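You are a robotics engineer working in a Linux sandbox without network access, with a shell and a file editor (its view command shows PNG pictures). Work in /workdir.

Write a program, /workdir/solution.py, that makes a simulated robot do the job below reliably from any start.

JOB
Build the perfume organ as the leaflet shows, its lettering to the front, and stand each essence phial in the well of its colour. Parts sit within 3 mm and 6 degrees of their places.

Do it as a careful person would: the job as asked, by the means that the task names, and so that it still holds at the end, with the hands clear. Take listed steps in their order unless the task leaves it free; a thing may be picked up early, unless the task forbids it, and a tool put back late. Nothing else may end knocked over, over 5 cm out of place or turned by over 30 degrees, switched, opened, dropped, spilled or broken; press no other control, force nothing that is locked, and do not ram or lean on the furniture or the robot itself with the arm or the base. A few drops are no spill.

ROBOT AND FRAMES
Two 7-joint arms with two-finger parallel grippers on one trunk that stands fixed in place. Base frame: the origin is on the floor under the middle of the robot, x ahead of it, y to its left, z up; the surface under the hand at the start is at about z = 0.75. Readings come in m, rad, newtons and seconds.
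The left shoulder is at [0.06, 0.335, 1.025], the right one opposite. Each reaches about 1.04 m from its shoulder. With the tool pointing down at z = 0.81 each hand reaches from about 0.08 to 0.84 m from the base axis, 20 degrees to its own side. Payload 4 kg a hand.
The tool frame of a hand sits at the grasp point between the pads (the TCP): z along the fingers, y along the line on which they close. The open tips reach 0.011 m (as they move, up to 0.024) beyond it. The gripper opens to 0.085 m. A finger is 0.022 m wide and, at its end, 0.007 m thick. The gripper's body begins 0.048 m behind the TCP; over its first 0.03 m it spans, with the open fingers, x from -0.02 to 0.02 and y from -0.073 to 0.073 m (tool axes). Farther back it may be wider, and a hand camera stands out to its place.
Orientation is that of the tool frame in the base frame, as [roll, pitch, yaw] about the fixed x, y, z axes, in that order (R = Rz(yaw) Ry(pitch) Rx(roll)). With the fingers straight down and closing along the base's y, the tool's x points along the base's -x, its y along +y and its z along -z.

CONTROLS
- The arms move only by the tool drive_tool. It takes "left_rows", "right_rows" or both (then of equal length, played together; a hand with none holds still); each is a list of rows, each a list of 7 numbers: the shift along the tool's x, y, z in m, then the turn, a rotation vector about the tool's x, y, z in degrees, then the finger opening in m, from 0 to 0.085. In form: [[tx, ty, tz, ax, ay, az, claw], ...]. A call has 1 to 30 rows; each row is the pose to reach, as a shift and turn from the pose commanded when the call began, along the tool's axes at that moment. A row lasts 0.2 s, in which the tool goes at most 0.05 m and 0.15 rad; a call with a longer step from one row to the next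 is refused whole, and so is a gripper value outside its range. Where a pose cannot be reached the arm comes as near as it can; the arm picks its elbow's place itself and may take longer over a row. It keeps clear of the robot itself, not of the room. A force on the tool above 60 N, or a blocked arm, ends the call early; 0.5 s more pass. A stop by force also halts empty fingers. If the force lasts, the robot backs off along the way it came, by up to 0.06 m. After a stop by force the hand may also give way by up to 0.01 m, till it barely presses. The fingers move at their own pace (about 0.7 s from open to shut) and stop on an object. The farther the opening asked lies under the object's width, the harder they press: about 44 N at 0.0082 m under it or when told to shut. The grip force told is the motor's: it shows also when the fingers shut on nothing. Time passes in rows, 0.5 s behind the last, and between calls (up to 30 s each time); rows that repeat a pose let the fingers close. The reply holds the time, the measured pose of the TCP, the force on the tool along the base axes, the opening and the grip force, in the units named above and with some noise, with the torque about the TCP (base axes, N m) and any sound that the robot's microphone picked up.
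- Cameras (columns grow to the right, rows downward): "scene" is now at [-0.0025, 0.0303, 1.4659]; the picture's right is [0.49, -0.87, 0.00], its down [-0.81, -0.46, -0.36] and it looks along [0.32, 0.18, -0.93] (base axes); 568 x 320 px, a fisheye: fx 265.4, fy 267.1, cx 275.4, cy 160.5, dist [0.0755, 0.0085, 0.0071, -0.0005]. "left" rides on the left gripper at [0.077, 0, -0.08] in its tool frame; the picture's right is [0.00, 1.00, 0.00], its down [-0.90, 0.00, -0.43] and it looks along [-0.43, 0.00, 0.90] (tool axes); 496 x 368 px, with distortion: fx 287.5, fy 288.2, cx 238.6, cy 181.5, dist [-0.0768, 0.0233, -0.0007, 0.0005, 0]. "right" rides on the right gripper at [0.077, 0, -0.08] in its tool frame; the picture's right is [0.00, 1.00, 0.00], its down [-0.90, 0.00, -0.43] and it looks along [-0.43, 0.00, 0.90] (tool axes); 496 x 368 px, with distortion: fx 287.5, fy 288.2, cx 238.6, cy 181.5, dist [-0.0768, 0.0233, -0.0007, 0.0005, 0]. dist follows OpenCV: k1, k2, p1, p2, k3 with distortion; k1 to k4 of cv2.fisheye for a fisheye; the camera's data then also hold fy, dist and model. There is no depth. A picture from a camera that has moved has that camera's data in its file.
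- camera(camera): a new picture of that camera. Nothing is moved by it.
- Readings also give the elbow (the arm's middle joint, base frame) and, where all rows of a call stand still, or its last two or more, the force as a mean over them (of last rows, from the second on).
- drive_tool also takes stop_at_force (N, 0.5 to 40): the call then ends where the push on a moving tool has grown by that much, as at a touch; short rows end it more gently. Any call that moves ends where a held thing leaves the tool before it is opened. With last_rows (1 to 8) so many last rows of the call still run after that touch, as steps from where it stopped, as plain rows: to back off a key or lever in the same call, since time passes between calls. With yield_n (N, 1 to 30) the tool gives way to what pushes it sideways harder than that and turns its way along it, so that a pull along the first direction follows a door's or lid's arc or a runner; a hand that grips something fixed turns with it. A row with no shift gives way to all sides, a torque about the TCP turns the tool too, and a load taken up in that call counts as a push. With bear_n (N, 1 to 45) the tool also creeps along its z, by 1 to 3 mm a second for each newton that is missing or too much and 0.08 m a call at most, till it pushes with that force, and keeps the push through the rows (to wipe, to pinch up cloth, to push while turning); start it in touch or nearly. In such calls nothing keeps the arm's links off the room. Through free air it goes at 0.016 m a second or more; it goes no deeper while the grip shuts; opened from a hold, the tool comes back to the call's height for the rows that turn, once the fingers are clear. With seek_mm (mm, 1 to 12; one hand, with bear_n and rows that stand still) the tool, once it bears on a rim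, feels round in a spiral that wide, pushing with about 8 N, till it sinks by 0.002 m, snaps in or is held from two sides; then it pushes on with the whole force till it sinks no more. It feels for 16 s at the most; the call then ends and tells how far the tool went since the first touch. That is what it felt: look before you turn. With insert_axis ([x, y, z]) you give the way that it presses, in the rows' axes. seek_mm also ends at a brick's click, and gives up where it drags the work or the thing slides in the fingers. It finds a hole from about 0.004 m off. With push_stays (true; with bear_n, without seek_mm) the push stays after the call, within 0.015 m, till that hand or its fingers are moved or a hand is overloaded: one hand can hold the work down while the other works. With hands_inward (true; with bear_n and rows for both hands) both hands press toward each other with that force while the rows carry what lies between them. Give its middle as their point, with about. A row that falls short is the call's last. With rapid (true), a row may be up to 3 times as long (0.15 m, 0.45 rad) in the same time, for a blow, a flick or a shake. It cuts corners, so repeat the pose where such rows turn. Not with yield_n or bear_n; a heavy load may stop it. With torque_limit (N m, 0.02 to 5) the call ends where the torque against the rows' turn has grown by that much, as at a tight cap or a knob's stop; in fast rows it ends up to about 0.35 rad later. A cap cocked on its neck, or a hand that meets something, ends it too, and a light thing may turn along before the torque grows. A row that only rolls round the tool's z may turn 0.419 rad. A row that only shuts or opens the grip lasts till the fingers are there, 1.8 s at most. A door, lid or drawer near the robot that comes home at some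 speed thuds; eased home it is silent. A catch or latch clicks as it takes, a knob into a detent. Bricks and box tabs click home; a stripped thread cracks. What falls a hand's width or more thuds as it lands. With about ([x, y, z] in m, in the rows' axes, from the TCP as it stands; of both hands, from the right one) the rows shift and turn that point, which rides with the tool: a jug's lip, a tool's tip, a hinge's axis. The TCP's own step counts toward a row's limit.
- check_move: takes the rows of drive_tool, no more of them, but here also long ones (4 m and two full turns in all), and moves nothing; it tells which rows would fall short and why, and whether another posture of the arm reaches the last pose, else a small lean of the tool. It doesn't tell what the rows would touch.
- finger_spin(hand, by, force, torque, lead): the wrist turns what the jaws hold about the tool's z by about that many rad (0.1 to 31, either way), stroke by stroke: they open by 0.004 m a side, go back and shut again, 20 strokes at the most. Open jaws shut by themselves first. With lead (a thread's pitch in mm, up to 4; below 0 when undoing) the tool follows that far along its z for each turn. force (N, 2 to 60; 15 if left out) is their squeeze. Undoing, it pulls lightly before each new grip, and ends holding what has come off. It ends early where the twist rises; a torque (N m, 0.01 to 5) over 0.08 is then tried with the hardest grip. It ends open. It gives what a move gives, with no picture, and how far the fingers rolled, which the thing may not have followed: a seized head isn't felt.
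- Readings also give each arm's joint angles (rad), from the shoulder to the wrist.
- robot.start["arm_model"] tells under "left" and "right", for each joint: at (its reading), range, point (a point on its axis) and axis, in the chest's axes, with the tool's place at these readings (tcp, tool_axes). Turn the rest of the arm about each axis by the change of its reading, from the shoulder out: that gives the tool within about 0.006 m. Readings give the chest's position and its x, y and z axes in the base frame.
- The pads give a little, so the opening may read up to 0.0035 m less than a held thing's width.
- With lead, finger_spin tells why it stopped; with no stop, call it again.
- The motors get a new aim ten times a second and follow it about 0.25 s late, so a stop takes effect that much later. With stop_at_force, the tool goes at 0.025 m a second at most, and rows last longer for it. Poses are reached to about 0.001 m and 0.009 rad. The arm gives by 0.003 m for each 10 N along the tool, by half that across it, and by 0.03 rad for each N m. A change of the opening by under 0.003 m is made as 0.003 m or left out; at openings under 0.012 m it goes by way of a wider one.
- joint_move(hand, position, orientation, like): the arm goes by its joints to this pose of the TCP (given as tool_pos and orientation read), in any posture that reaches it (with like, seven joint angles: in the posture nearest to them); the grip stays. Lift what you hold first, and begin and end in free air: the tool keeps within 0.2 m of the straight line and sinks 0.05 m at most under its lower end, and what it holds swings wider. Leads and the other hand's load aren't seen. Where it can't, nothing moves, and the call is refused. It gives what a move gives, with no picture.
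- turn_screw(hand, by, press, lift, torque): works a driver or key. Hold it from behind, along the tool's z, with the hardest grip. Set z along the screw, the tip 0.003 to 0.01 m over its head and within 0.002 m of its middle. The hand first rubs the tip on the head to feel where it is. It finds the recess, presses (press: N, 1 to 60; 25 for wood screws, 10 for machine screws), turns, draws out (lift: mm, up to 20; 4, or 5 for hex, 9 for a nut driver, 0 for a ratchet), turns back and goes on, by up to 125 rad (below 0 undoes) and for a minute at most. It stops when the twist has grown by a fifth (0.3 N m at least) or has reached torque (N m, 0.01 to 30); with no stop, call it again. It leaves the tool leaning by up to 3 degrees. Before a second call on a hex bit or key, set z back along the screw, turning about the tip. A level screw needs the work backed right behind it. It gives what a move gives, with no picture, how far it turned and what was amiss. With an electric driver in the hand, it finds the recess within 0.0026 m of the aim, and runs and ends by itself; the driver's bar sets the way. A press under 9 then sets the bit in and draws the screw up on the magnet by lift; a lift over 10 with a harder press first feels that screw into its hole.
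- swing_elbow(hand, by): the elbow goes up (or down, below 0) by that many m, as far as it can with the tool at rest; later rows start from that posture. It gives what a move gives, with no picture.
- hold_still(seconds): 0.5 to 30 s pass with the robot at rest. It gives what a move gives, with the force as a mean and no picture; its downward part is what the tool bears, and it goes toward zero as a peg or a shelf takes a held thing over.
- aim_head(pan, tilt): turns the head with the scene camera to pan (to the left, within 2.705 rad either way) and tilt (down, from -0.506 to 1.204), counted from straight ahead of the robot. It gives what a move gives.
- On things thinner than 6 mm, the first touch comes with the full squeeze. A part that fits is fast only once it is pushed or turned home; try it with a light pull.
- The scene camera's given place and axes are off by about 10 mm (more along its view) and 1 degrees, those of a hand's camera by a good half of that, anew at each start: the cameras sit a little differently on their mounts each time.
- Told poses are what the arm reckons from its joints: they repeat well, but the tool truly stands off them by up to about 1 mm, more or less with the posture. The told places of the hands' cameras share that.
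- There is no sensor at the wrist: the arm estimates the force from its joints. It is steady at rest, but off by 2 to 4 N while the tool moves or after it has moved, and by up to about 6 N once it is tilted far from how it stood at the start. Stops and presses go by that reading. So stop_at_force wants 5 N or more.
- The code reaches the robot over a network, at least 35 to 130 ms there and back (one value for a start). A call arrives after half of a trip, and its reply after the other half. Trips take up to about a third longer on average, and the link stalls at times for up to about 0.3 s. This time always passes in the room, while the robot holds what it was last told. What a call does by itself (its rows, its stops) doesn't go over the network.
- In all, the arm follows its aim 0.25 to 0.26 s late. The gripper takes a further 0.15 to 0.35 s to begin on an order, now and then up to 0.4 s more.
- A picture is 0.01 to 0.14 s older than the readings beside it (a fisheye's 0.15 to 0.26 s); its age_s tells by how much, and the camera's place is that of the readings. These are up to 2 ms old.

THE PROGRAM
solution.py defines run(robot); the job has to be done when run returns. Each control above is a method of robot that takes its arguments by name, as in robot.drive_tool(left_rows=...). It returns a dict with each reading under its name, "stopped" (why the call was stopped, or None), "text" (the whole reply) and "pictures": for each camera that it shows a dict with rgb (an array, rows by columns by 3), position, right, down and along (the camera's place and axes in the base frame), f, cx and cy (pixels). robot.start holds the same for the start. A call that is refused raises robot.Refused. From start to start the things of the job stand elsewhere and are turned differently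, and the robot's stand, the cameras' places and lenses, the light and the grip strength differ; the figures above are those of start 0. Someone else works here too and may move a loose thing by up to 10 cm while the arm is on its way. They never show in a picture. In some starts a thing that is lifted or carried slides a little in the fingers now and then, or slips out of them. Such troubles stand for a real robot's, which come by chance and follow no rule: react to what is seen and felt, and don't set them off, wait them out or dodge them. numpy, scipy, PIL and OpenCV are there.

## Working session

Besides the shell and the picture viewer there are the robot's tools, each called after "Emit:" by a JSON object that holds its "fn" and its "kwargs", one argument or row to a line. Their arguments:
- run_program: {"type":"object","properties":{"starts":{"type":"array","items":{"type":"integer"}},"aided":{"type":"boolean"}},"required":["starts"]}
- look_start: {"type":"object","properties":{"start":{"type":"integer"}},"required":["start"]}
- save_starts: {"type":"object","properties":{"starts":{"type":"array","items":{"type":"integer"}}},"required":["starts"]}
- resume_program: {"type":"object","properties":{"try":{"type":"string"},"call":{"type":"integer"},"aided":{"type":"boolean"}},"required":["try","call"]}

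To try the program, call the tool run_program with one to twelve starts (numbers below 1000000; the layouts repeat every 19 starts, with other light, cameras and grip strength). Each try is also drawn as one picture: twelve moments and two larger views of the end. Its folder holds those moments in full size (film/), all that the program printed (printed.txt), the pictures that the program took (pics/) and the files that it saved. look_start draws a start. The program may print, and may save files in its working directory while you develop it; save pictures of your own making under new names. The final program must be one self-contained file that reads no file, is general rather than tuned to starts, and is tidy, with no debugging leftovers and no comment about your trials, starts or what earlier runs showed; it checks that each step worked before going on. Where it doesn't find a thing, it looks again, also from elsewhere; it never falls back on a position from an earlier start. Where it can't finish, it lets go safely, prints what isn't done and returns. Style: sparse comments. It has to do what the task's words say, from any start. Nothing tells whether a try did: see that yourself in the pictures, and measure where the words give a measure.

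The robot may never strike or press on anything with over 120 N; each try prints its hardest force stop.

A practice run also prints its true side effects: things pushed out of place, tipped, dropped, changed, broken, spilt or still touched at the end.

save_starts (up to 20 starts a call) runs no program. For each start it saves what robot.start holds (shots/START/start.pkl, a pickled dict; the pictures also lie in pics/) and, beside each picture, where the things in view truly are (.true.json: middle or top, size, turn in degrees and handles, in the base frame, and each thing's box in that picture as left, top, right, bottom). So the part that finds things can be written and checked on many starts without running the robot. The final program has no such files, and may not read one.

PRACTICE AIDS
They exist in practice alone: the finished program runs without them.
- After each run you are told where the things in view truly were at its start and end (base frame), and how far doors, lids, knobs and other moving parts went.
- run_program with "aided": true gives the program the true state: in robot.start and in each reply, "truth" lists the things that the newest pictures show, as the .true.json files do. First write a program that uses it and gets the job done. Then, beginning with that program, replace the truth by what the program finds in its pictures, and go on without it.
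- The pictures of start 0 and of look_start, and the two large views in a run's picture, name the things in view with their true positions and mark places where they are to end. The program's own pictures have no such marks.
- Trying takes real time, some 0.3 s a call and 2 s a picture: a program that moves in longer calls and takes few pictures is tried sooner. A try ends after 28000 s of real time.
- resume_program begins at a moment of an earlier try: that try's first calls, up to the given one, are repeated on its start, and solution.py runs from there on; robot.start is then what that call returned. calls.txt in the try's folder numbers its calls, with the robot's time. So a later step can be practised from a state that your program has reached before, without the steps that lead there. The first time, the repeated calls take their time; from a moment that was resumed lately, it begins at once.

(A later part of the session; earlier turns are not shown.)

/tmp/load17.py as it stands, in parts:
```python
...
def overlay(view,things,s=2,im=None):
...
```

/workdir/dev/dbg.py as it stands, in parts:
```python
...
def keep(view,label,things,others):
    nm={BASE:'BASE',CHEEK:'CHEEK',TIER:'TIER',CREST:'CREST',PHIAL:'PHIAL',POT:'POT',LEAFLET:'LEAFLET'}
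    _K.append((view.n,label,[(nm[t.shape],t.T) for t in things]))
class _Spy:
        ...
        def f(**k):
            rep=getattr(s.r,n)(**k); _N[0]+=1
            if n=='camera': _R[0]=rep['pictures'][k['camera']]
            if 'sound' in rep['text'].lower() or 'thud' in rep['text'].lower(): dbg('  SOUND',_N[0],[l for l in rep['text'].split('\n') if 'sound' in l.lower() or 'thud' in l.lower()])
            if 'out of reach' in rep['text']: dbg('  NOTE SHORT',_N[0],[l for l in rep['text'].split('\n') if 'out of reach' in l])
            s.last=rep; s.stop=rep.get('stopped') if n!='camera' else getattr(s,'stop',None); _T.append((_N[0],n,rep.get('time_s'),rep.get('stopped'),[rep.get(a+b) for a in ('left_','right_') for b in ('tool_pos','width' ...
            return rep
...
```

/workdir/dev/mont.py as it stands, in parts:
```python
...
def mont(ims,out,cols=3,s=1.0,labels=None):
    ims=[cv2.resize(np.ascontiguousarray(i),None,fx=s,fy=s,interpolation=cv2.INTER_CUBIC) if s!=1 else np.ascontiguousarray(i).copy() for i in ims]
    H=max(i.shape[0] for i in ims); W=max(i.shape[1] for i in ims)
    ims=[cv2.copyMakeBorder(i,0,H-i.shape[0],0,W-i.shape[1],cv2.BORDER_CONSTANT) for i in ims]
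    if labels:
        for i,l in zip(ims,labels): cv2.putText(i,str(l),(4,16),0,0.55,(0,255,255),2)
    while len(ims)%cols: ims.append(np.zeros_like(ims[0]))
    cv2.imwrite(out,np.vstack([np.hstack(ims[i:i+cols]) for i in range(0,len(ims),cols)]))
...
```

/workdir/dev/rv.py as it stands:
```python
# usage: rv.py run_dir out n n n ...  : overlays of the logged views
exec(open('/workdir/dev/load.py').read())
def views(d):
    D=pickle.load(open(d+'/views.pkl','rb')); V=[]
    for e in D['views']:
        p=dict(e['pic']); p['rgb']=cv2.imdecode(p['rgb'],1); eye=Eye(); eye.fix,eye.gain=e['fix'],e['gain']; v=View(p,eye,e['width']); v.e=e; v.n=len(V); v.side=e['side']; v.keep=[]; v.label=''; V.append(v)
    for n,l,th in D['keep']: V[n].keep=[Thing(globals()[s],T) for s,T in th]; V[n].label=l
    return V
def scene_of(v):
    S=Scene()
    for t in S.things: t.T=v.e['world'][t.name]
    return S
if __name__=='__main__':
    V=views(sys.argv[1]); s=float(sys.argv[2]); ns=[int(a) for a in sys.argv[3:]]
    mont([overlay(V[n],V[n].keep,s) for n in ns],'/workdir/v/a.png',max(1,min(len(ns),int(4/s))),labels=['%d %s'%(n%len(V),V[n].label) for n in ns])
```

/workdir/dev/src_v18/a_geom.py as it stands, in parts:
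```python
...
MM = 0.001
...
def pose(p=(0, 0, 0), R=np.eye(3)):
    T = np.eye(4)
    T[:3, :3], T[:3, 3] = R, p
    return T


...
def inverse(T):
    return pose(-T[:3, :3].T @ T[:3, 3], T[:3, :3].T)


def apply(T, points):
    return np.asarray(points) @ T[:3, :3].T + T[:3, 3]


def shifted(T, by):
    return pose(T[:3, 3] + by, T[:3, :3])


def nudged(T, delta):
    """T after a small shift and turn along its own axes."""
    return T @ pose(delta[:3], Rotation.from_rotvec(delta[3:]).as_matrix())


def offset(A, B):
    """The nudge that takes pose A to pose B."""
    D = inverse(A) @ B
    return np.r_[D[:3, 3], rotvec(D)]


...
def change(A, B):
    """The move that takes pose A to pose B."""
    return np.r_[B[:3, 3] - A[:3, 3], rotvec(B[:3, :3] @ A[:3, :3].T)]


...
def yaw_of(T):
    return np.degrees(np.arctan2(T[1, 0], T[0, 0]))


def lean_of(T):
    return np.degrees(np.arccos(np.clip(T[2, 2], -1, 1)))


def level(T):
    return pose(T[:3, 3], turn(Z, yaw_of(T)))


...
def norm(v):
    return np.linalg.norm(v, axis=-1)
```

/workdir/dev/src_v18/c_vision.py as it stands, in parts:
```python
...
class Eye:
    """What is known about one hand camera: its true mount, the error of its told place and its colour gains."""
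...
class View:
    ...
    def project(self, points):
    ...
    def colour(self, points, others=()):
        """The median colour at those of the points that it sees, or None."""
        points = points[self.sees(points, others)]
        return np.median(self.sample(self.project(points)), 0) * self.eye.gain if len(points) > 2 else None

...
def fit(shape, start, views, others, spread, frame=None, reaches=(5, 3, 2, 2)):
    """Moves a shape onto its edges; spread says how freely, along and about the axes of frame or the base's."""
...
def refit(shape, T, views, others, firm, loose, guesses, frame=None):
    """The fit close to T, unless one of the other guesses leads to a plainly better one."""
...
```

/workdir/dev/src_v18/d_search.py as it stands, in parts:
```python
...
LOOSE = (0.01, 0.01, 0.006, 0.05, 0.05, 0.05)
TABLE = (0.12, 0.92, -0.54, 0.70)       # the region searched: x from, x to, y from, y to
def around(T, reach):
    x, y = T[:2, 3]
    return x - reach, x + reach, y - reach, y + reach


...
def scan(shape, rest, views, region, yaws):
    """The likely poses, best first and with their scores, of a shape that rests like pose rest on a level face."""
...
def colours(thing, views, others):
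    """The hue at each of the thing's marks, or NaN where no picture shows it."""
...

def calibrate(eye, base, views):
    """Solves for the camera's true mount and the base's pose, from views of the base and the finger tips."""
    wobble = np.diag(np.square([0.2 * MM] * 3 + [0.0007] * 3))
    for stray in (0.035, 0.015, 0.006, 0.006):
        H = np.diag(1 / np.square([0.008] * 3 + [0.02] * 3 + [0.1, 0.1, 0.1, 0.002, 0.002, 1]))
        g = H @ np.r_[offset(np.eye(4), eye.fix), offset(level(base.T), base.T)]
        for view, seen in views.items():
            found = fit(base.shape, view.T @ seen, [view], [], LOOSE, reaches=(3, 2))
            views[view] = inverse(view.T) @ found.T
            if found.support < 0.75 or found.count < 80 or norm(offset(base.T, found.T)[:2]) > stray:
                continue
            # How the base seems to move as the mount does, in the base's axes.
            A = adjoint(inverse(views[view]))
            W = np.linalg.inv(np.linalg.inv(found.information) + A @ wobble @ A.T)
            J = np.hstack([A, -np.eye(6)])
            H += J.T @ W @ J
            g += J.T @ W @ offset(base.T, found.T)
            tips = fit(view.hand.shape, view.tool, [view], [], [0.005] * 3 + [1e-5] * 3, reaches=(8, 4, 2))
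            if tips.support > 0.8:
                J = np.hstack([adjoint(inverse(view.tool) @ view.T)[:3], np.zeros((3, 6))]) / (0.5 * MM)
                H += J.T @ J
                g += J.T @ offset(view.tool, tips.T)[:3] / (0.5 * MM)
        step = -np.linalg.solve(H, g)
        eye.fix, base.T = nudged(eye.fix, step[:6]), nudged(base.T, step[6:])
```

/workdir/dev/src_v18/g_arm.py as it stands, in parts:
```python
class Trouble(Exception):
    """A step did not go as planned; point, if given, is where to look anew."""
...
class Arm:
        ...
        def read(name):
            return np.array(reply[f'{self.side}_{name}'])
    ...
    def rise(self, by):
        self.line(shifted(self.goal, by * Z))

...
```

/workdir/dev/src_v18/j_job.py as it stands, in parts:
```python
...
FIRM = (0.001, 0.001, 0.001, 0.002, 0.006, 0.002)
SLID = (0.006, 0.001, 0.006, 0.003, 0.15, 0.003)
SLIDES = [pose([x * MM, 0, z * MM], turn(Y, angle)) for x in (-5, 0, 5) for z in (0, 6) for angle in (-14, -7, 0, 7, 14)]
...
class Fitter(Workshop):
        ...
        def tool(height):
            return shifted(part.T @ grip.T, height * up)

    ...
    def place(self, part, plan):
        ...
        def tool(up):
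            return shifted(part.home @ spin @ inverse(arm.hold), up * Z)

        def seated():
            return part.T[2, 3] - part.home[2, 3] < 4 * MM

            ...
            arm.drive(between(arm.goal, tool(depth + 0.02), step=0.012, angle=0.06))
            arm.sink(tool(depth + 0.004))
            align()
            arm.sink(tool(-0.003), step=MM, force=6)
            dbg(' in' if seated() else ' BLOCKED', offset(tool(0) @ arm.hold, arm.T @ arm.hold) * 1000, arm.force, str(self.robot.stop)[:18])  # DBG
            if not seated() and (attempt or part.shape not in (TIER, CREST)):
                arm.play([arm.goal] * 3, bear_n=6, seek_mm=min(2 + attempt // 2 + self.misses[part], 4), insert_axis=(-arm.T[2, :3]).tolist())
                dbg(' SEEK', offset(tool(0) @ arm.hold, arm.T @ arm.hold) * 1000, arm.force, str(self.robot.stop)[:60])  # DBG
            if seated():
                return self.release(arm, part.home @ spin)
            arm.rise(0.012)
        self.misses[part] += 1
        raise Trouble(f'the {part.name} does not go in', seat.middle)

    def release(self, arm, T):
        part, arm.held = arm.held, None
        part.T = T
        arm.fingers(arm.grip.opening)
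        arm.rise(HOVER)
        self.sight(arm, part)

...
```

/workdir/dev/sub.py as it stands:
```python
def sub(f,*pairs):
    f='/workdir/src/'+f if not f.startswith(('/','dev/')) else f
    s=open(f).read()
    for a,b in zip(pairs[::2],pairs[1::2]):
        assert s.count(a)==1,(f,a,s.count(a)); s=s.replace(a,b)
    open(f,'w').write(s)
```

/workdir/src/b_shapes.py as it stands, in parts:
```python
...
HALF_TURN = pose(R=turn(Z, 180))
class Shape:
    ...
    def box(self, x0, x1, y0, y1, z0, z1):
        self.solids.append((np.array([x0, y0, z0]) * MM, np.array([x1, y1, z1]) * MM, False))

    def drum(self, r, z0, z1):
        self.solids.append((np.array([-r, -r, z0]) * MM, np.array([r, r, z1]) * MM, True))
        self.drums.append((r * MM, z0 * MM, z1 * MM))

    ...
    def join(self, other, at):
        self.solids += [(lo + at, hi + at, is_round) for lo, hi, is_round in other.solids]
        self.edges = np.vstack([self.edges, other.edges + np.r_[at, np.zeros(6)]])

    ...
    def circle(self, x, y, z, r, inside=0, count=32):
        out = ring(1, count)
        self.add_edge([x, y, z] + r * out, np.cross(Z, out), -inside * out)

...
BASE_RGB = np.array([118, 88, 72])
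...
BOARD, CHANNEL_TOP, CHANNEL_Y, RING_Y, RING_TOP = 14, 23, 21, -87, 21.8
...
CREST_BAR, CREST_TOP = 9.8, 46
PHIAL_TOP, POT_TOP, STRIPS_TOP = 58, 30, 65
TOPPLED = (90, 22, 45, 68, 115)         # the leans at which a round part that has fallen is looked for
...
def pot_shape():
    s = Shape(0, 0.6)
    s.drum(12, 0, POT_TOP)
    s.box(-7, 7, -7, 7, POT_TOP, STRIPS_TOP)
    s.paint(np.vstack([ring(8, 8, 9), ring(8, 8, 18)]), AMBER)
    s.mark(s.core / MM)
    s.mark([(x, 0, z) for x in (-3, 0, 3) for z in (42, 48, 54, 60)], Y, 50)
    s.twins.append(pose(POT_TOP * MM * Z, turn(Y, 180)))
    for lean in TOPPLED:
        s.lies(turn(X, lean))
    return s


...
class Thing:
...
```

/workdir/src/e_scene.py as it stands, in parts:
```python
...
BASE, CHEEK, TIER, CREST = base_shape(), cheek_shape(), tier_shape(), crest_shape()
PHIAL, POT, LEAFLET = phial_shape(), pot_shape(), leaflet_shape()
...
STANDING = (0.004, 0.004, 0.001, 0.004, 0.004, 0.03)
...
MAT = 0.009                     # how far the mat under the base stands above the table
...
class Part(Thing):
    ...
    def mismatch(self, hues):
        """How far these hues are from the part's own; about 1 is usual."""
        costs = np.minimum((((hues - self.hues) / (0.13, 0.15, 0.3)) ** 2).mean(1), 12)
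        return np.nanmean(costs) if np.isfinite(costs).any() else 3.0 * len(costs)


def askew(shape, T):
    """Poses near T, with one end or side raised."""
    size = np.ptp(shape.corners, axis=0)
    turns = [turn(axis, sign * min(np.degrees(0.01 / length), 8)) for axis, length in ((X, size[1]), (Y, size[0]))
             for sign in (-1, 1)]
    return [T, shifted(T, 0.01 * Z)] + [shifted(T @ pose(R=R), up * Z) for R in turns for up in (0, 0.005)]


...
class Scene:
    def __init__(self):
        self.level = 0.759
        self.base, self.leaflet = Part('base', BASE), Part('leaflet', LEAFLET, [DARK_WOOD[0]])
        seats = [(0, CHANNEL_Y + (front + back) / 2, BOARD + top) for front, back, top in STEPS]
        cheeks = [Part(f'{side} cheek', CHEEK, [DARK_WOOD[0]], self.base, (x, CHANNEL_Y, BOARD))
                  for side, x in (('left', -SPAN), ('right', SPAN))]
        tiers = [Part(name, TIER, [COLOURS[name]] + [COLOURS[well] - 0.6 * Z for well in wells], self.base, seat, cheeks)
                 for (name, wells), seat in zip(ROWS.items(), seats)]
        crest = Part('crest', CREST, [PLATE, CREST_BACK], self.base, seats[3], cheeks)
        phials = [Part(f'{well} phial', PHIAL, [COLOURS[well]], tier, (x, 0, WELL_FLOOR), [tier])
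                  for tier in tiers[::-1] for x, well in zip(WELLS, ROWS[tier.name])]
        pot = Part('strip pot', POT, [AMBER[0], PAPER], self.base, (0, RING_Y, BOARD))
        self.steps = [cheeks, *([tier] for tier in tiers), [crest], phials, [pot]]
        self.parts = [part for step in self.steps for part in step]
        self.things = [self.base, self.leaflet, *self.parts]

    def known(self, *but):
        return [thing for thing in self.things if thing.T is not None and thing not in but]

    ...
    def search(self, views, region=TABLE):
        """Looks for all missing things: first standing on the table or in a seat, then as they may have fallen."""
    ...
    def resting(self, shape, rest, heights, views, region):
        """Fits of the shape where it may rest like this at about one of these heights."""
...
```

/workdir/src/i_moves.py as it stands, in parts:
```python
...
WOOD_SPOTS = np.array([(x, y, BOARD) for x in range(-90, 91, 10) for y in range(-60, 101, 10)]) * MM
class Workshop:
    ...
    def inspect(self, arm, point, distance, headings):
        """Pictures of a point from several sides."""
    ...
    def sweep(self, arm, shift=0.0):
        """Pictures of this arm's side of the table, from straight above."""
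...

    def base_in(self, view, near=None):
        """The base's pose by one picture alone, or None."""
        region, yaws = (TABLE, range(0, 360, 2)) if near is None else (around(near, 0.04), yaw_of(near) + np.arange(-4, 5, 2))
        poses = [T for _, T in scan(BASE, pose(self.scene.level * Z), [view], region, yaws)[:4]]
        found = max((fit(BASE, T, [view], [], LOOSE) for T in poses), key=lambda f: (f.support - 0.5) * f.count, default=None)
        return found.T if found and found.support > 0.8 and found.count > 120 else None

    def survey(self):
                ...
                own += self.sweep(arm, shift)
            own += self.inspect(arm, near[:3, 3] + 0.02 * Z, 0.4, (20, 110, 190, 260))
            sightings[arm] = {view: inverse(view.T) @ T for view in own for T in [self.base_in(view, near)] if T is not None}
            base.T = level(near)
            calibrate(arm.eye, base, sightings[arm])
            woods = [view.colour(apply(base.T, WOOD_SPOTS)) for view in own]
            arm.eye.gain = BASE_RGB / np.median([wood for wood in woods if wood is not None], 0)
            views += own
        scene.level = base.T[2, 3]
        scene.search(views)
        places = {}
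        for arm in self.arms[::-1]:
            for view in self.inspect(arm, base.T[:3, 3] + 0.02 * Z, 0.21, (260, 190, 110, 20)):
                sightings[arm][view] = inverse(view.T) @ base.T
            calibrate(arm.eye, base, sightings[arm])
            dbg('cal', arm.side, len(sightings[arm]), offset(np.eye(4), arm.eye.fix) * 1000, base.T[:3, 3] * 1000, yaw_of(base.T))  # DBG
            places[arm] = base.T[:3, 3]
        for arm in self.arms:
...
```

```bash
cd /workdir; python3 - <<'E'
exec(open('/workdir/dev/sub.py').read())
s=open('src/i_moves.py').read()
a=s.index('    def base_in('); b=s.index('        scene.level = base.T[2, 3]\n        scene.search(views)')
new='''    def acquaint(self, arm):
        """Pictures of this arm's side and of the base, and the base's pose in each; they calibrate its camera."""
        views, base, height = [], self.scene.base, self.scene.level
        for shift in (0.0, 0.08, -0.08):
            views += self.sweep(arm, shift)
            near = find_base(views, height)
            if near is not None:
                views += self.inspect(arm, near[:3, 3] + 0.02 * Z, 0.4, (20, 110, 190, 260))
                sightings = {view: inverse(view.T) @ found.T for view in views for found in base_near(view, near, height)}
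                base.T = level(near)
                if calibrate(arm.eye, base, sightings) > 4:
                    woods = [view.colour(apply(base.T, WOOD_SPOTS)) for view in sightings]
                    arm.eye.gain = BASE_RGB / np.median([wood for wood in woods if wood is not None], 0)
                    return views, sightings
        raise Trouble('the base is not found')

    def survey(self):
        """Finds everything, and calibrates both hand cameras on the base."""
        scene, base, views, sightings = self.scene, self.scene.base, [], {}
        for arm in self.arms:
            own, sightings[arm] = self.acquaint(arm)
            views += own
'''
open('src/i_moves.py','w').write(s[:a]+new+s[b:])
s=open('src/d_search.py').read()
a=s.index('def calibrate(')
s=s[:a]+'''def base_near(view, near, height):
    """The base's fit to one picture alone, as a list of one or none; the camera may be well off along its view."""
    yaws = yaw_of(near) + np.arange(-4, 5, 2)
    hits = [T for up in (0, -0.01, 0.01, -0.02, 0.02)
            for _, T in scan(BASE, pose((height + up) * Z), [view], around(near, 0.04), yaws)[:2]]
    fits = sorted((fit(BASE, T, [view], [], LOOSE) for T in hits), key=merit)
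    return [found for found in fits[-1:] if found.support > 0.85 and found.count > 120]


def find_base(views, height):
    """The base's pose by the picture that shows it best, or None; only its ring tells which way round it is."""
    hits = [(score, view, T) for view in views for score, T in scan(BASE, pose(height * Z), [view], TABLE, range(0, 360, 2))[:2]]
    ways = np.eye(4), shifted(HALF_TURN, 2 * CHANNEL_Y * MM * Y)
    fits = [found for _, view, T in sorted(hits, key=lambda hit: -hit[0])[:5] for way in ways
            for found in base_near(view, T @ way, height) if found.count > 180]
    return max(fits, key=merit).T if fits else None


'''+s[a:]
open('src/d_search.py','w').write(s)
sub('d_search.py','''    """Solves for the camera's true mount and the base's pose, from views of the base and the finger tips."""
''','''    """Solves for the camera's mount and the base's pose by the base and the finger tips; returns how many views agree."""
''',
'''        for view, seen in views.items():
''','''        agreeing = 0
        for view, seen in views.items():
''',
'''                continue
            # How the base''','''                continue
            agreeing += 1
            # How the base''',
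'''        eye.fix, base.T = nudged(eye.fix, step[:6]), nudged(base.T, step[6:])
''','''        eye.fix, base.T = nudged(eye.fix, step[:6]), nudged(base.T, step[6:])
    return agreeing
''')
# BASE must be known to the search functions
E
cat > dev/t_cal4.py <<'E'
exec(open('/workdir/dev/rv.py').read().split("if __name__")[0])
from multiprocessing import Pool
cv2.setNumThreads(1)
def job(a):
    d,seed=a; V=views('runs/'+d)[:28]; rng=np.random.default_rng(seed); out=[]
    for side,own,close in (('right',V[:10],V[24:28]),('left',V[10:20],V[20:24])):
        assert all(v.side==side for v in own+close),d
        eye=Eye()
        for v in own+close: v.eye=eye
        def cal():
            base=Thing(BASE); near=find_base(own[:6],0.759)
            if near is None: return None,0,0
            S={v:inverse(v.T)@f.T for v in own for f in base_near(v,near,0.759)}; base.T=level(near); n=calibrate(eye,base,S)
            for v in close: S[v]=inverse(v.T)@base.T
            return base,n,calibrate(eye,base,S)
        t0=time.time(); b0,n0,m0=cal(); f0=eye.fix; t=time.time()-t0
        e=np.r_[rng.normal(0,0.006,2),rng.choice([-1,1])*rng.uniform(0.016,0.026),rng.normal(0,0.012,3)]
        eye.fix=nudged(f0,-e); b1,n1,m1=cal()
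        out.append('%s %s %.0fs n %d %d base %s yaw %.1f fix %s | err %s n %d %d dfix %.2f dbase %.2f'%(d,side[0],t,n0,m0,(b0.T[:3,3]*1000).round(1),yaw_of(b0.T),(offset(np.eye(4),f0)*1000).round(),(e*1000).round(),n1,m1,norm(offset(f0,eye.fix))*1000,-1 if b1 is None else norm(offset(b0.T,b1.T))*1000))
    print('\n'.join(out),flush=True)
if __name__=='__main__':
    Pool(2).map(job,[(d,i) for i,d in enumerate(sys.argv[1:])],1)
E
time python3 dev/t_cal4.py 035_start73 035_start75 035_start72 035_start74 023_start57 023_start58 2>&1 | cut -c1-200
```

```text
035_start73 r 12s n 8 12 base [388.2  49.3 758.6] yaw -90.0 fix [ -2.   1. -10.  -1. -16.   8.] | err [  1.  -1. -16.  -6.   4.  16.] n 8 12 dfix 0.01 dbase 0.01
035_start73 l 12s n 8 12 base [388.8  49.6 757. ] yaw -90.0 fix [  7.   1. -14.  -5.  -3.  15.] | err [  6.  -4. -25.  -7.   0. -28.] n 8 12 dfix 0.09 dbase 0.05
035_start75 r 12s n 8 12 base [354.3  49.6 757.4] yaw -89.2 fix [  0.  -2. -14.  -7.   8.  -2.] | err [  2.   5. -25.  11.   5.  -6.] n 8 12 dfix 0.01 dbase 0.01
035_start75 l 11s n 7 11 base [355.4  49.2 758.2] yaw -89.3 fix [ 2.  5. -8. -1. -8. -0.] | err [  3.   2. -16.   0.   7.  -9.] n 8 12 dfix 0.51 dbase 0.46
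035_start74 r 11s n 8 12 base [387.4  90.8 759. ] yaw -89.5 fix [  3.  -6.  -2. -11.  -1.  -2.] | err [ 12. -15. -22.  -5.  -3. -24.] n 8 12 dfix 0.11 dbase 0.10
035_start74 l 10s n 8 12 base [387.4  91.  758. ] yaw -89.5 fix [-6.  6. 13.  1. -1. -8.] | err [-1. -5. 17.  3. -4. -3.] n 8 12 dfix 0.11 dbase 0.03
035_start72 r 10s n 8 12 base [538.3  51.  758.7] yaw -90.0 fix [-4.  4. -2.  5. -5. -2.] | err [  1.  -3. -17.  22.  14.  -4.] n 8 12 dfix 0.03 dbase 0.04
035_start72 l 10s n 8 12 base [537.8  51.4 757.8] yaw -90.0 fix [ -3.   2. -11.  -5.   0.  10.] | err [ 5.  2. 23. 12. -4. -4.] n 8 12 dfix 0.07 dbase 0.06
023_start57 r 11s n 7 11 base [388.3  99.7 758.8] yaw -89.9 fix [ 3.  3.  3. -9.  1. -1.] | err [ -4.  -1.  17. -20.  -0.  -7.] n 8 12 dfix 1.00 dbase 1.01
023_start57 l 12s n 8 12 base [388.8  99.7 757.8] yaw -90.0 fix [-4.  8.  9.  5. -5. -5.] | err [  1. -10.  21.   3.  19.   4.] n 8 12 dfix 0.01 dbase 0.02
023_start58 r 10s n 9 13 base [467.8  -8.9 758.9] yaw 83.3 fix [ 1.  2.  3.  1. -2. -6.] | err [ -5.  -8. -19.  14.   1.  -7.] n 9 13 dfix 0.02 dbase 0.02
023_start58 l 12s n 8 12 base [467.6  -9.4 758.3] yaw 83.3 fix [ 0. -1.  2. -6. -4.  5.] | err [ -5.   4.  26.   3. -15. -11.] n 8 12 dfix 0.08 dbase 0.08
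real	2m16.477s
user	4m22.808s
sys	0m5.110s
```

```bash
cd /workdir; python3 - <<'E'
exec(open('/workdir/dev/rv.py').read().split("if __name__")[0])
V=views('runs/035_start72')
ims=[]
for n in (138,139,140,141,142,143,144,145,146,147):
    v=V[n]; im=overlay(v,v.keep,3); t=v.keep[0]; u,w=(v.project(apply(t.T,[0,0,0.02]))*3).astype(int)
    im=cv2.copyMakeBorder(np.array(im),200,200,200,200,cv2.BORDER_CONSTANT); ims.append(im[w:w+400,u+10:u+390])
    print(n,v.tool[:3,2].round(2),(t.T[:3,3]*1000).round(1),round(lean_of(t.T),1))
mont(ims,'v/a.png',5,labels=[str(n) for n in range(138,148)])
E
```

```text
138 [ 0.22  0.13 -0.97] [ 770.5 -108.   751.1] 0.0
139 [ 0.22  0.13 -0.97] [ 770.7 -108.2  750.8] 0.0
140 [ 0.23  0.13 -0.97] [ 770.1 -108.1  750.1] 0.0
141 [ 0.26 -0.   -0.97] [451.1  50.  806.6] 0.4
142 [ 0.26  0.   -0.96] [453.7  50.9 788.3] 0.5
143 [ 0.26  0.01 -0.97] [452.3  51.4 782.8] 4.9
144 [-0.08 -0.   -1.  ] [455.7  51.7 782.9] 4.9
145 [-0.08 -0.   -1.  ] [455.8  51.9 782.8] 4.9
146 [-0.09 -0.01 -1.  ] [453.1  51.4 793.7] 12.9
147 [ 0.13  0.01 -0.99] [450.9  50.4 806.7] 0.4
```

View /workdir/v/a.png

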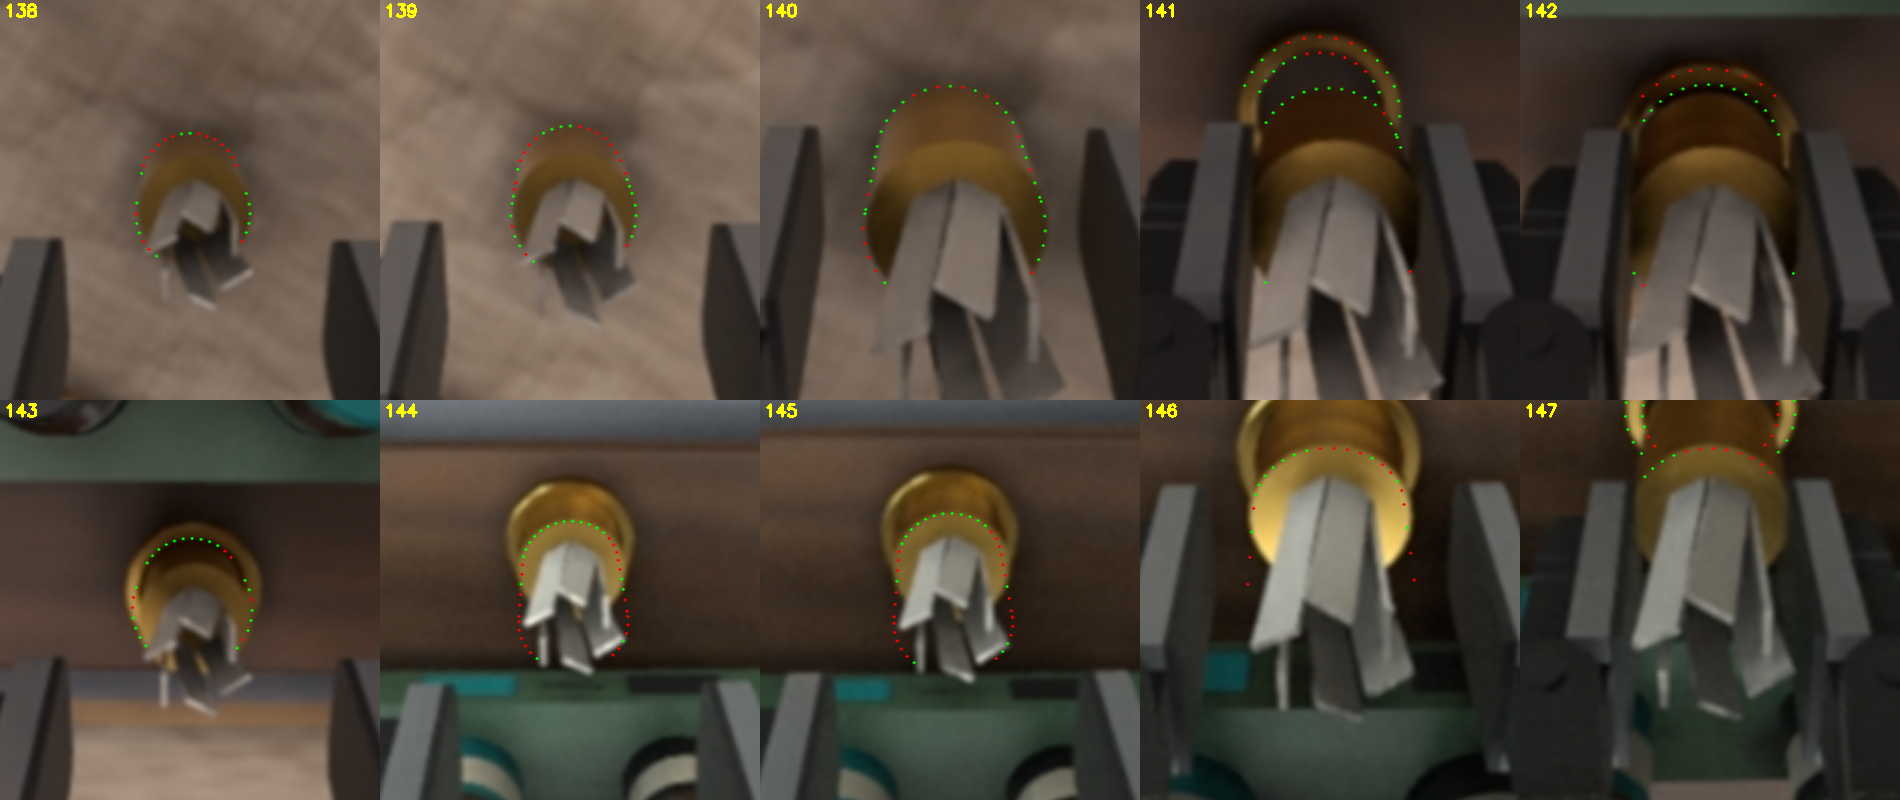

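```bash
cd /workdir; python3 - <<'E'
exec(open('/workdir/dev/sub.py').read())
sub('b_shapes.py','''    def drum(self, r, z0, z1):
        self.solids.append((np.array([-r, -r, z0]) * MM, np.array([r, r, z1]) * MM, True))
''','''    def rod(self, r, z0, z1):
        self.solids.append((np.array([-r, -r, z0]) * MM, np.array([r, r, z1]) * MM, True))

    def drum(self, r, z0, z1):
        """A rod whose outline shows."""
        self.rod(r, z0, z1)
''','''    s.box(-7, 7, -7, 7, POT_TOP, STRIPS_TOP)
''','''    s.circle(0, 0, POT_TOP, 11.8)
    s.rod(9.5, POT_TOP, STRIPS_TOP)
''')
E
cat > dev/t_pot.py <<'E'
exec(open('/workdir/dev/rv.py').read().split("if __name__")[0])
rows=[]; ims=[]
for d in sys.argv[1:]:
    V=views(d); o=[]
    for v in V:
        if v.label.startswith('strip pot') and v.n<146 and (v.e['held'] or v.label=='strip pot'):
            S=scene_of(v); pot=S.parts[-1]; others=S.known(pot)
            if v.e['held']:
                T=v.tool@v.e['grip']; f=refit(POT,T,[v],others,FIRM,SLID,[v.tool@s@v.e['grip'] for s in SLIDES],v.tool); k='H'
            else:
                T=pot.T; 
                if norm((T-pot.home)[:2,3])<0.01: T=pot.home; k='S'
                else: k='T'
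                f=refit(POT,T,[v],others,STANDING,LOOSE,askew(POT,T))
            o.append('%s%d %.2f/%d %s %.0f'%(k,v.n,f.support,f.count,(change(T,f.T)[:3]*1000).round(1),lean_of(f.T)))
            if '72' in d or '57' in d or '58' in d:
                im=overlay(v,[Thing(POT,f.T)],3); u,w=(v.project(apply(f.T,[0,0,0.02]))*3).astype(int)
                im=cv2.copyMakeBorder(np.array(im),160,160,160,160,cv2.BORDER_CONSTANT); ims.append(im[w:w+320,u+25:u+295])
    print(d[-7:],' | '.join(o).replace('  ',' '))
mont(ims,'v/a.png',7)
E
python3 dev/t_pot.py runs/035_start7[0124] runs/023_start{57,58,60,62,68} runs/022_start{27,29,31}
```

```text
start70 T136 0.70/58 [-0.3 0.3 0.1] 0 | T137 0.76/58 [ 0.1 -0.6 0.3] 0 | T138 0.71/58 [-0.5 -0.4 0.4] 0 | H139 0.75/25 [ 0.1 -0. -0.4] 0 | H140 0.74/25 [-0. -0.1 -0.4] 0 | S141 0.83/37 [-0.5 -0.4 0.5] 0
start71 T136 0.88/57 [ 0.5 0. -0.2] 0 | T137 0.84/57 [ 0.6 -0.3 -0.3] 0 | T138 0.77/57 [-0.1 -0.2 -0.5] 0 | H139 0.84/26 [ 0.3 0.1 -0.5] 0 | H140 0.78/26 [ 0.1 0. -0.5] 0 | S141 0.86/37 [-1.3 0.4 0.3] 0
start72 T138 0.62/46 [ 0.1 -0.2 -0.2] 0 | T139 0.67/51 [ 0.6 -0.3 -0.2] 0 | T140 0.85/57 [-0. -0.1 -0.3] 0 | H141 0.90/28 [ 0.2 -0. -0.4] 1 | H142 0.89/28 [ 0.3 0.2 -0.2] 0 | S143 0.81/30 [-0.3 0.4 0.2] 0 | S144 0.84/37 [-1.5 1.  0.3] 0 | S145 0.86/37 [-1.5 1.2 0.3] 0
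start74 T136 0.87/58 [ 0.3 -0.2 -0.4] 0 | T137 0.80/58 [-0.2 -0.1 -0.2] 0 | T138 0.74/58 [-0.1 -0.4 0.3] 0 | H139 0.75/27 [ 0.1 0.1 -0.3] 0 | H140 0.70/27 [ 0.1 0.1 -0.3] 0 | S141 0.89/38 [-0.2 0.3 0.5] 0
start57 T144 0.60/57 [-0.2 0.1 -0.4] 0 | T145 0.67/57 [-0.4 -0.4 -0.5] 0
start58 T102 0.98/61 [0.1 0.5 0. ] 0 | T145 0.80/57 [-0.4 0.2 -0.5] 0
start60 T136 0.78/58 [-0.2 0.4 0. ] 0 | T137 0.83/58 [-0.2 -0.1 0. ] 0 | T138 0.86/58 [ 0.4 -0.5 0.1] 0 | H139 1.00/28 [-0.2 0.4 -0.4] 0 | H140 0.96/28 [ 0.1 -0.1 -0.4] 0 | S141 0.84/38 [ 0.5 -0.4 0.5] 0
start62 T136 0.64/57 [-0.6 0.7 -0.3] 0 | T137 0.68/57 [-0.3 0.4 -0.3] 0 | T138 0.71/57 [-0.8 0.1 0.3] 0 | H139 0.83/28 [ 1.2 0.1 -1.7] 1 | H140 0.69/26 [ 0.1 -0. -0.5] 0 | S141 0.84/37 [-0.8 0.4 0.5] 0
start68 T144 0.77/57 [ 0.4 0.1 -0.2] 0 | T145 0.73/57 [-0.1 -0.3 -0.3] 0
start27 T136 0.77/58 [ 0.1 -0.7 -0.2] 0 | T137 0.76/58 [ 0.5 -0.3 -0.4] 0 | T138 0.76/58 [-0.3 0. -1.2] 0 | H139 0.90/28 [-0.1 0.  1. ] 2 | H140 0.68/28 [ 0. -0.1 -0.3] 0 | S141 0.92/38 [ 0.2 -0.2 0.5] 0
start29 T59 0.87/57 [-0.6 0.3 -0.3] 0 | T67 0.80/55 [-0.3 0.1 -0.2] 0 | T75 0.87/57 [-0.1 -0.1 -0.3] 0
start31 T136 0.65/58 [-0.2 -0.1 0. ] 0 | T137 0.73/58 [-0.3 -0.1 0.1] 0 | T138 0.66/58 [-0.4 -0.4 0.2] 0 | H139 0.80/26 [ 0.  0.1 -0.5] 0 | H140 0.71/26 [-0.1 0. -0.4] 0 | T141 0.67/58 [0.5 0.8 0.3] 0
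```

View /workdir/v/a.png

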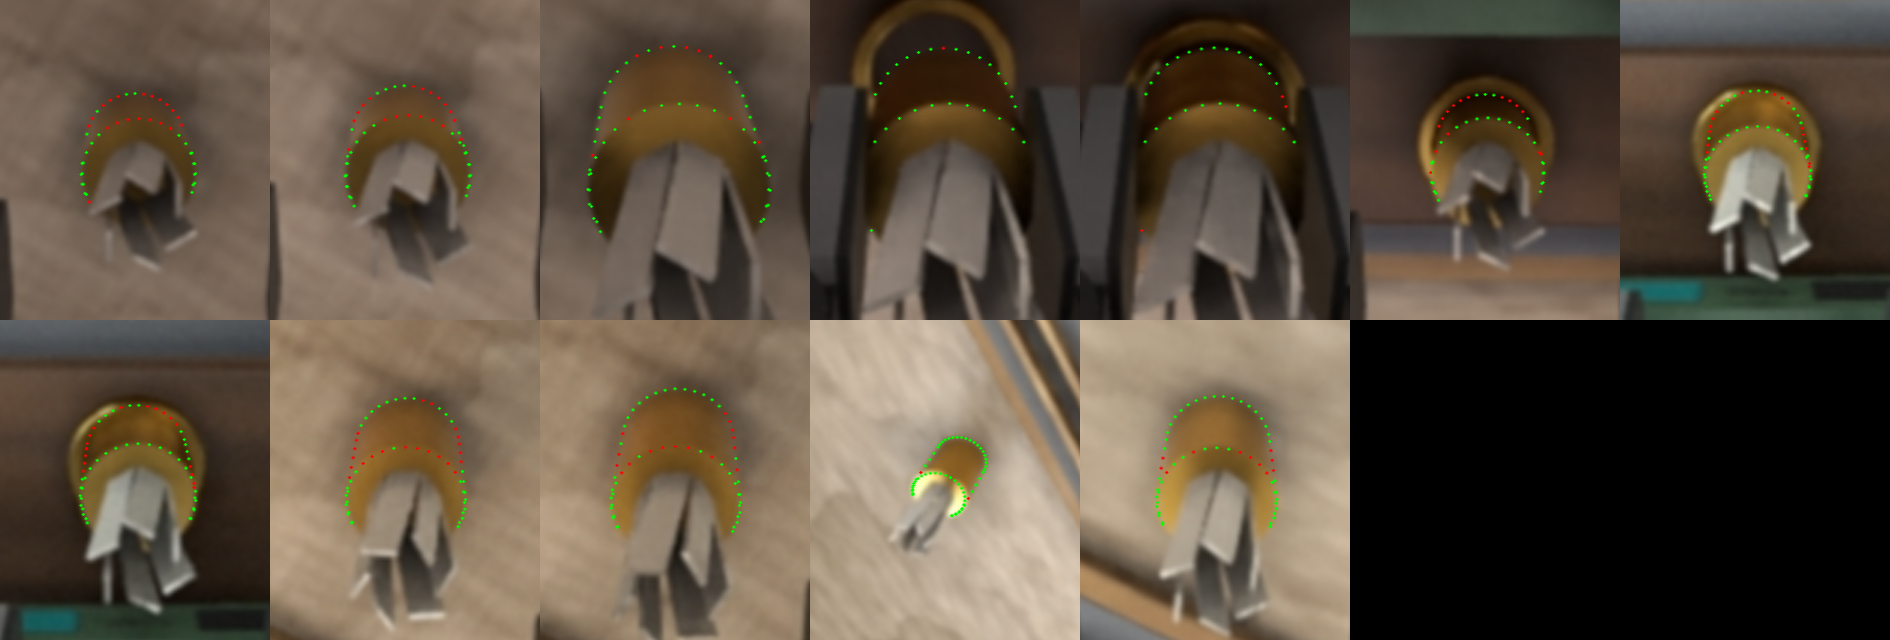

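```bash
cd /workdir; python3 - <<'E'
exec(open('/workdir/dev/sub.py').read())
sub('b_shapes.py','''    s.drum(12, 0, POT_TOP)
    s.circle(0, 0, POT_TOP, 11.8)
    s.rod(9.5, POT_TOP, STRIPS_TOP)
''','''    s.drum(12, 0, POT_TOP)
    s.circle(0, 0, POT_TOP, 12)
    s.rod(9.5, POT_TOP, STRIPS_TOP)
''','PHIAL_TOP, POT_TOP, STRIPS_TOP = 58, 30, 65','PHIAL_TOP, POT_TOP, STRIPS_TOP = 58, 29.5, 65')
E
cat > dev/t_pot2.py <<'E'
exec(open('/workdir/dev/rv.py').read().split("if __name__")[0])
from multiprocessing import Pool
cv2.setNumThreads(1)
def job(d):
    V=views(d); S=scene_of(V[28]); pot=S.parts[-1]; T=pot.T; pot.T=None; vs=V[:20]
    for s in ('left','right'):
        e=[v for v in V[28:] if v.side==s][0].eye
        for v in vs:
            if v.side==s: v.eye=e
    S.level=S.base.T[2,3]
    fits=S.resting(POT,np.eye(4),[S.level-MAT/2],vs,TABLE)
    print(d[-11:],' '.join('%.2f/%d h%.1f d%.0f'%(f.support,f.count,pot.mismatch(colours(Thing(POT,f.T),vs,S.known())),-1 if T is None else norm((f.T-T)[:3,3])*1000) for f in fits[:4]),flush=True)
if __name__=='__main__': Pool(2).map(job,sys.argv[1:],1)
E
python3 dev/t_pot2.py runs/035_start7[0124] runs/023_start* runs/022_start* runs/021_start2[356] runs/015_start2[01]; python3 dev/t_pot.py runs/035_start7[012] runs/022_start27
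```

```text
035_start70 0.90/850 h0.2 d0
035_start71 0.83/835 h0.4 d0
035_start74 0.89/694 h1.1 d0
035_start72 0.87/594 h0.9 d0 0.43/609 h1.0 d13
023_start57 0.82/561 h0.6 d0
023_start58 0.88/263 h0.2 d0
023_start59 0.76/767 h1.5 d0
023_start60 0.88/784 h0.6 d0
023_start62 0.80/435 h0.7 d0
023_start68 0.87/571 h0.0 d0 0.35/574 h0.7 d25
022_start27 0.86/854 h0.6 d0
022_start28 0.81/584 h0.3 d0
022_start29 0.90/836 h0.8 d0
022_start31 0.92/782 h0.3 d0
021_start23 0.93/724 h0.1 d0
021_start25 0.81/514 h0.1 d0
021_start26 0.91/752 h0.8 d0
015_start20 0.85/376 h0.1 d0
015_start21 0.89/782 h0.9 d0
start70 T136 0.68/58 [-0.4 0.2 0.1] 0 | T137 0.76/58 [ 0. -0.6 0.3] 0 | T138 0.86/58 [-0.3 -0.4 0.8] 0 | H139 0.92/25 [ 0. -0. -0.1] 0 | H140 0.91/24 [-0.1 -0. -0.1] 0 | S141 0.86/38 [-0.1 -0.4 0.4] 0
start71 T136 0.88/58 [ 0.4 0.1 -0.2] 0 | T137 0.87/58 [ 0.4 -0.1 -0.4] 0 | T138 0.87/58 [-0.1 -0.2 -0.4] 0 | H139 0.96/27 [0.2 0. 0. ] 0 | H140 0.94/27 [-0. -0. -0.] 0 | S141 0.86/38 [-0.8 0.4 0.2] 0
start72 T138 0.63/48 [-0. -0.4 -0.3] 0 | T139 0.67/54 [ 0.4 -0.4 -0.4] 0 | T140 0.86/57 [-0.3 -0.3 -0.4] 0 | H141 0.93/28 [-0. -0.1 -0.3] 1 | H142 0.88/28 [ 0.2 0.1 -0.1] 0 | S143 0.79/31 [-0.6 0.4 0.2] 0 | S144 0.84/38 [-1.1 1.1 0.2] 0 | S145 0.87/38 [-1.1 1.2 0.2] 0
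start27 T136 0.79/58 [-0.1 -0.6 -0.3] 0 | T137 0.80/58 [ 0.3 -0.2 -0.5] 0 | T138 0.85/58 [-0.2 0. -1. ] 0 | H139 0.89/28 [0.2 0. 0.1] 0 | H140 0.86/28 [-0.1 -0.1 0.1] 0 | S141 0.97/38 [ 0.6 -0.1 0.5] 0
```

```bash
cd /workdir; python3 - <<'E'
exec(open('/workdir/dev/sub.py').read())
sub('j_job.py','''            if seated():
                return self.release(arm, part.home @ spin)
            arm.rise(0.012)
        self.misses[part] += 1
        raise Trouble(f'the {part.name} does not go in', seat.middle)
''','''            if seated():
                break
            arm.rise(0.012)
        else:
            self.misses[part] += 1
            raise Trouble(f'the {part.name} does not go in', seat.middle)
        self.release(arm, part.home @ spin)
        if not part.placed:
            part.T = part.home @ spin
            raise Trouble(f'the {part.name} needs a look from all sides', part.middle)
''')
E
dev/mk.sh dev/dbg.py
```

```text
(no output)
```

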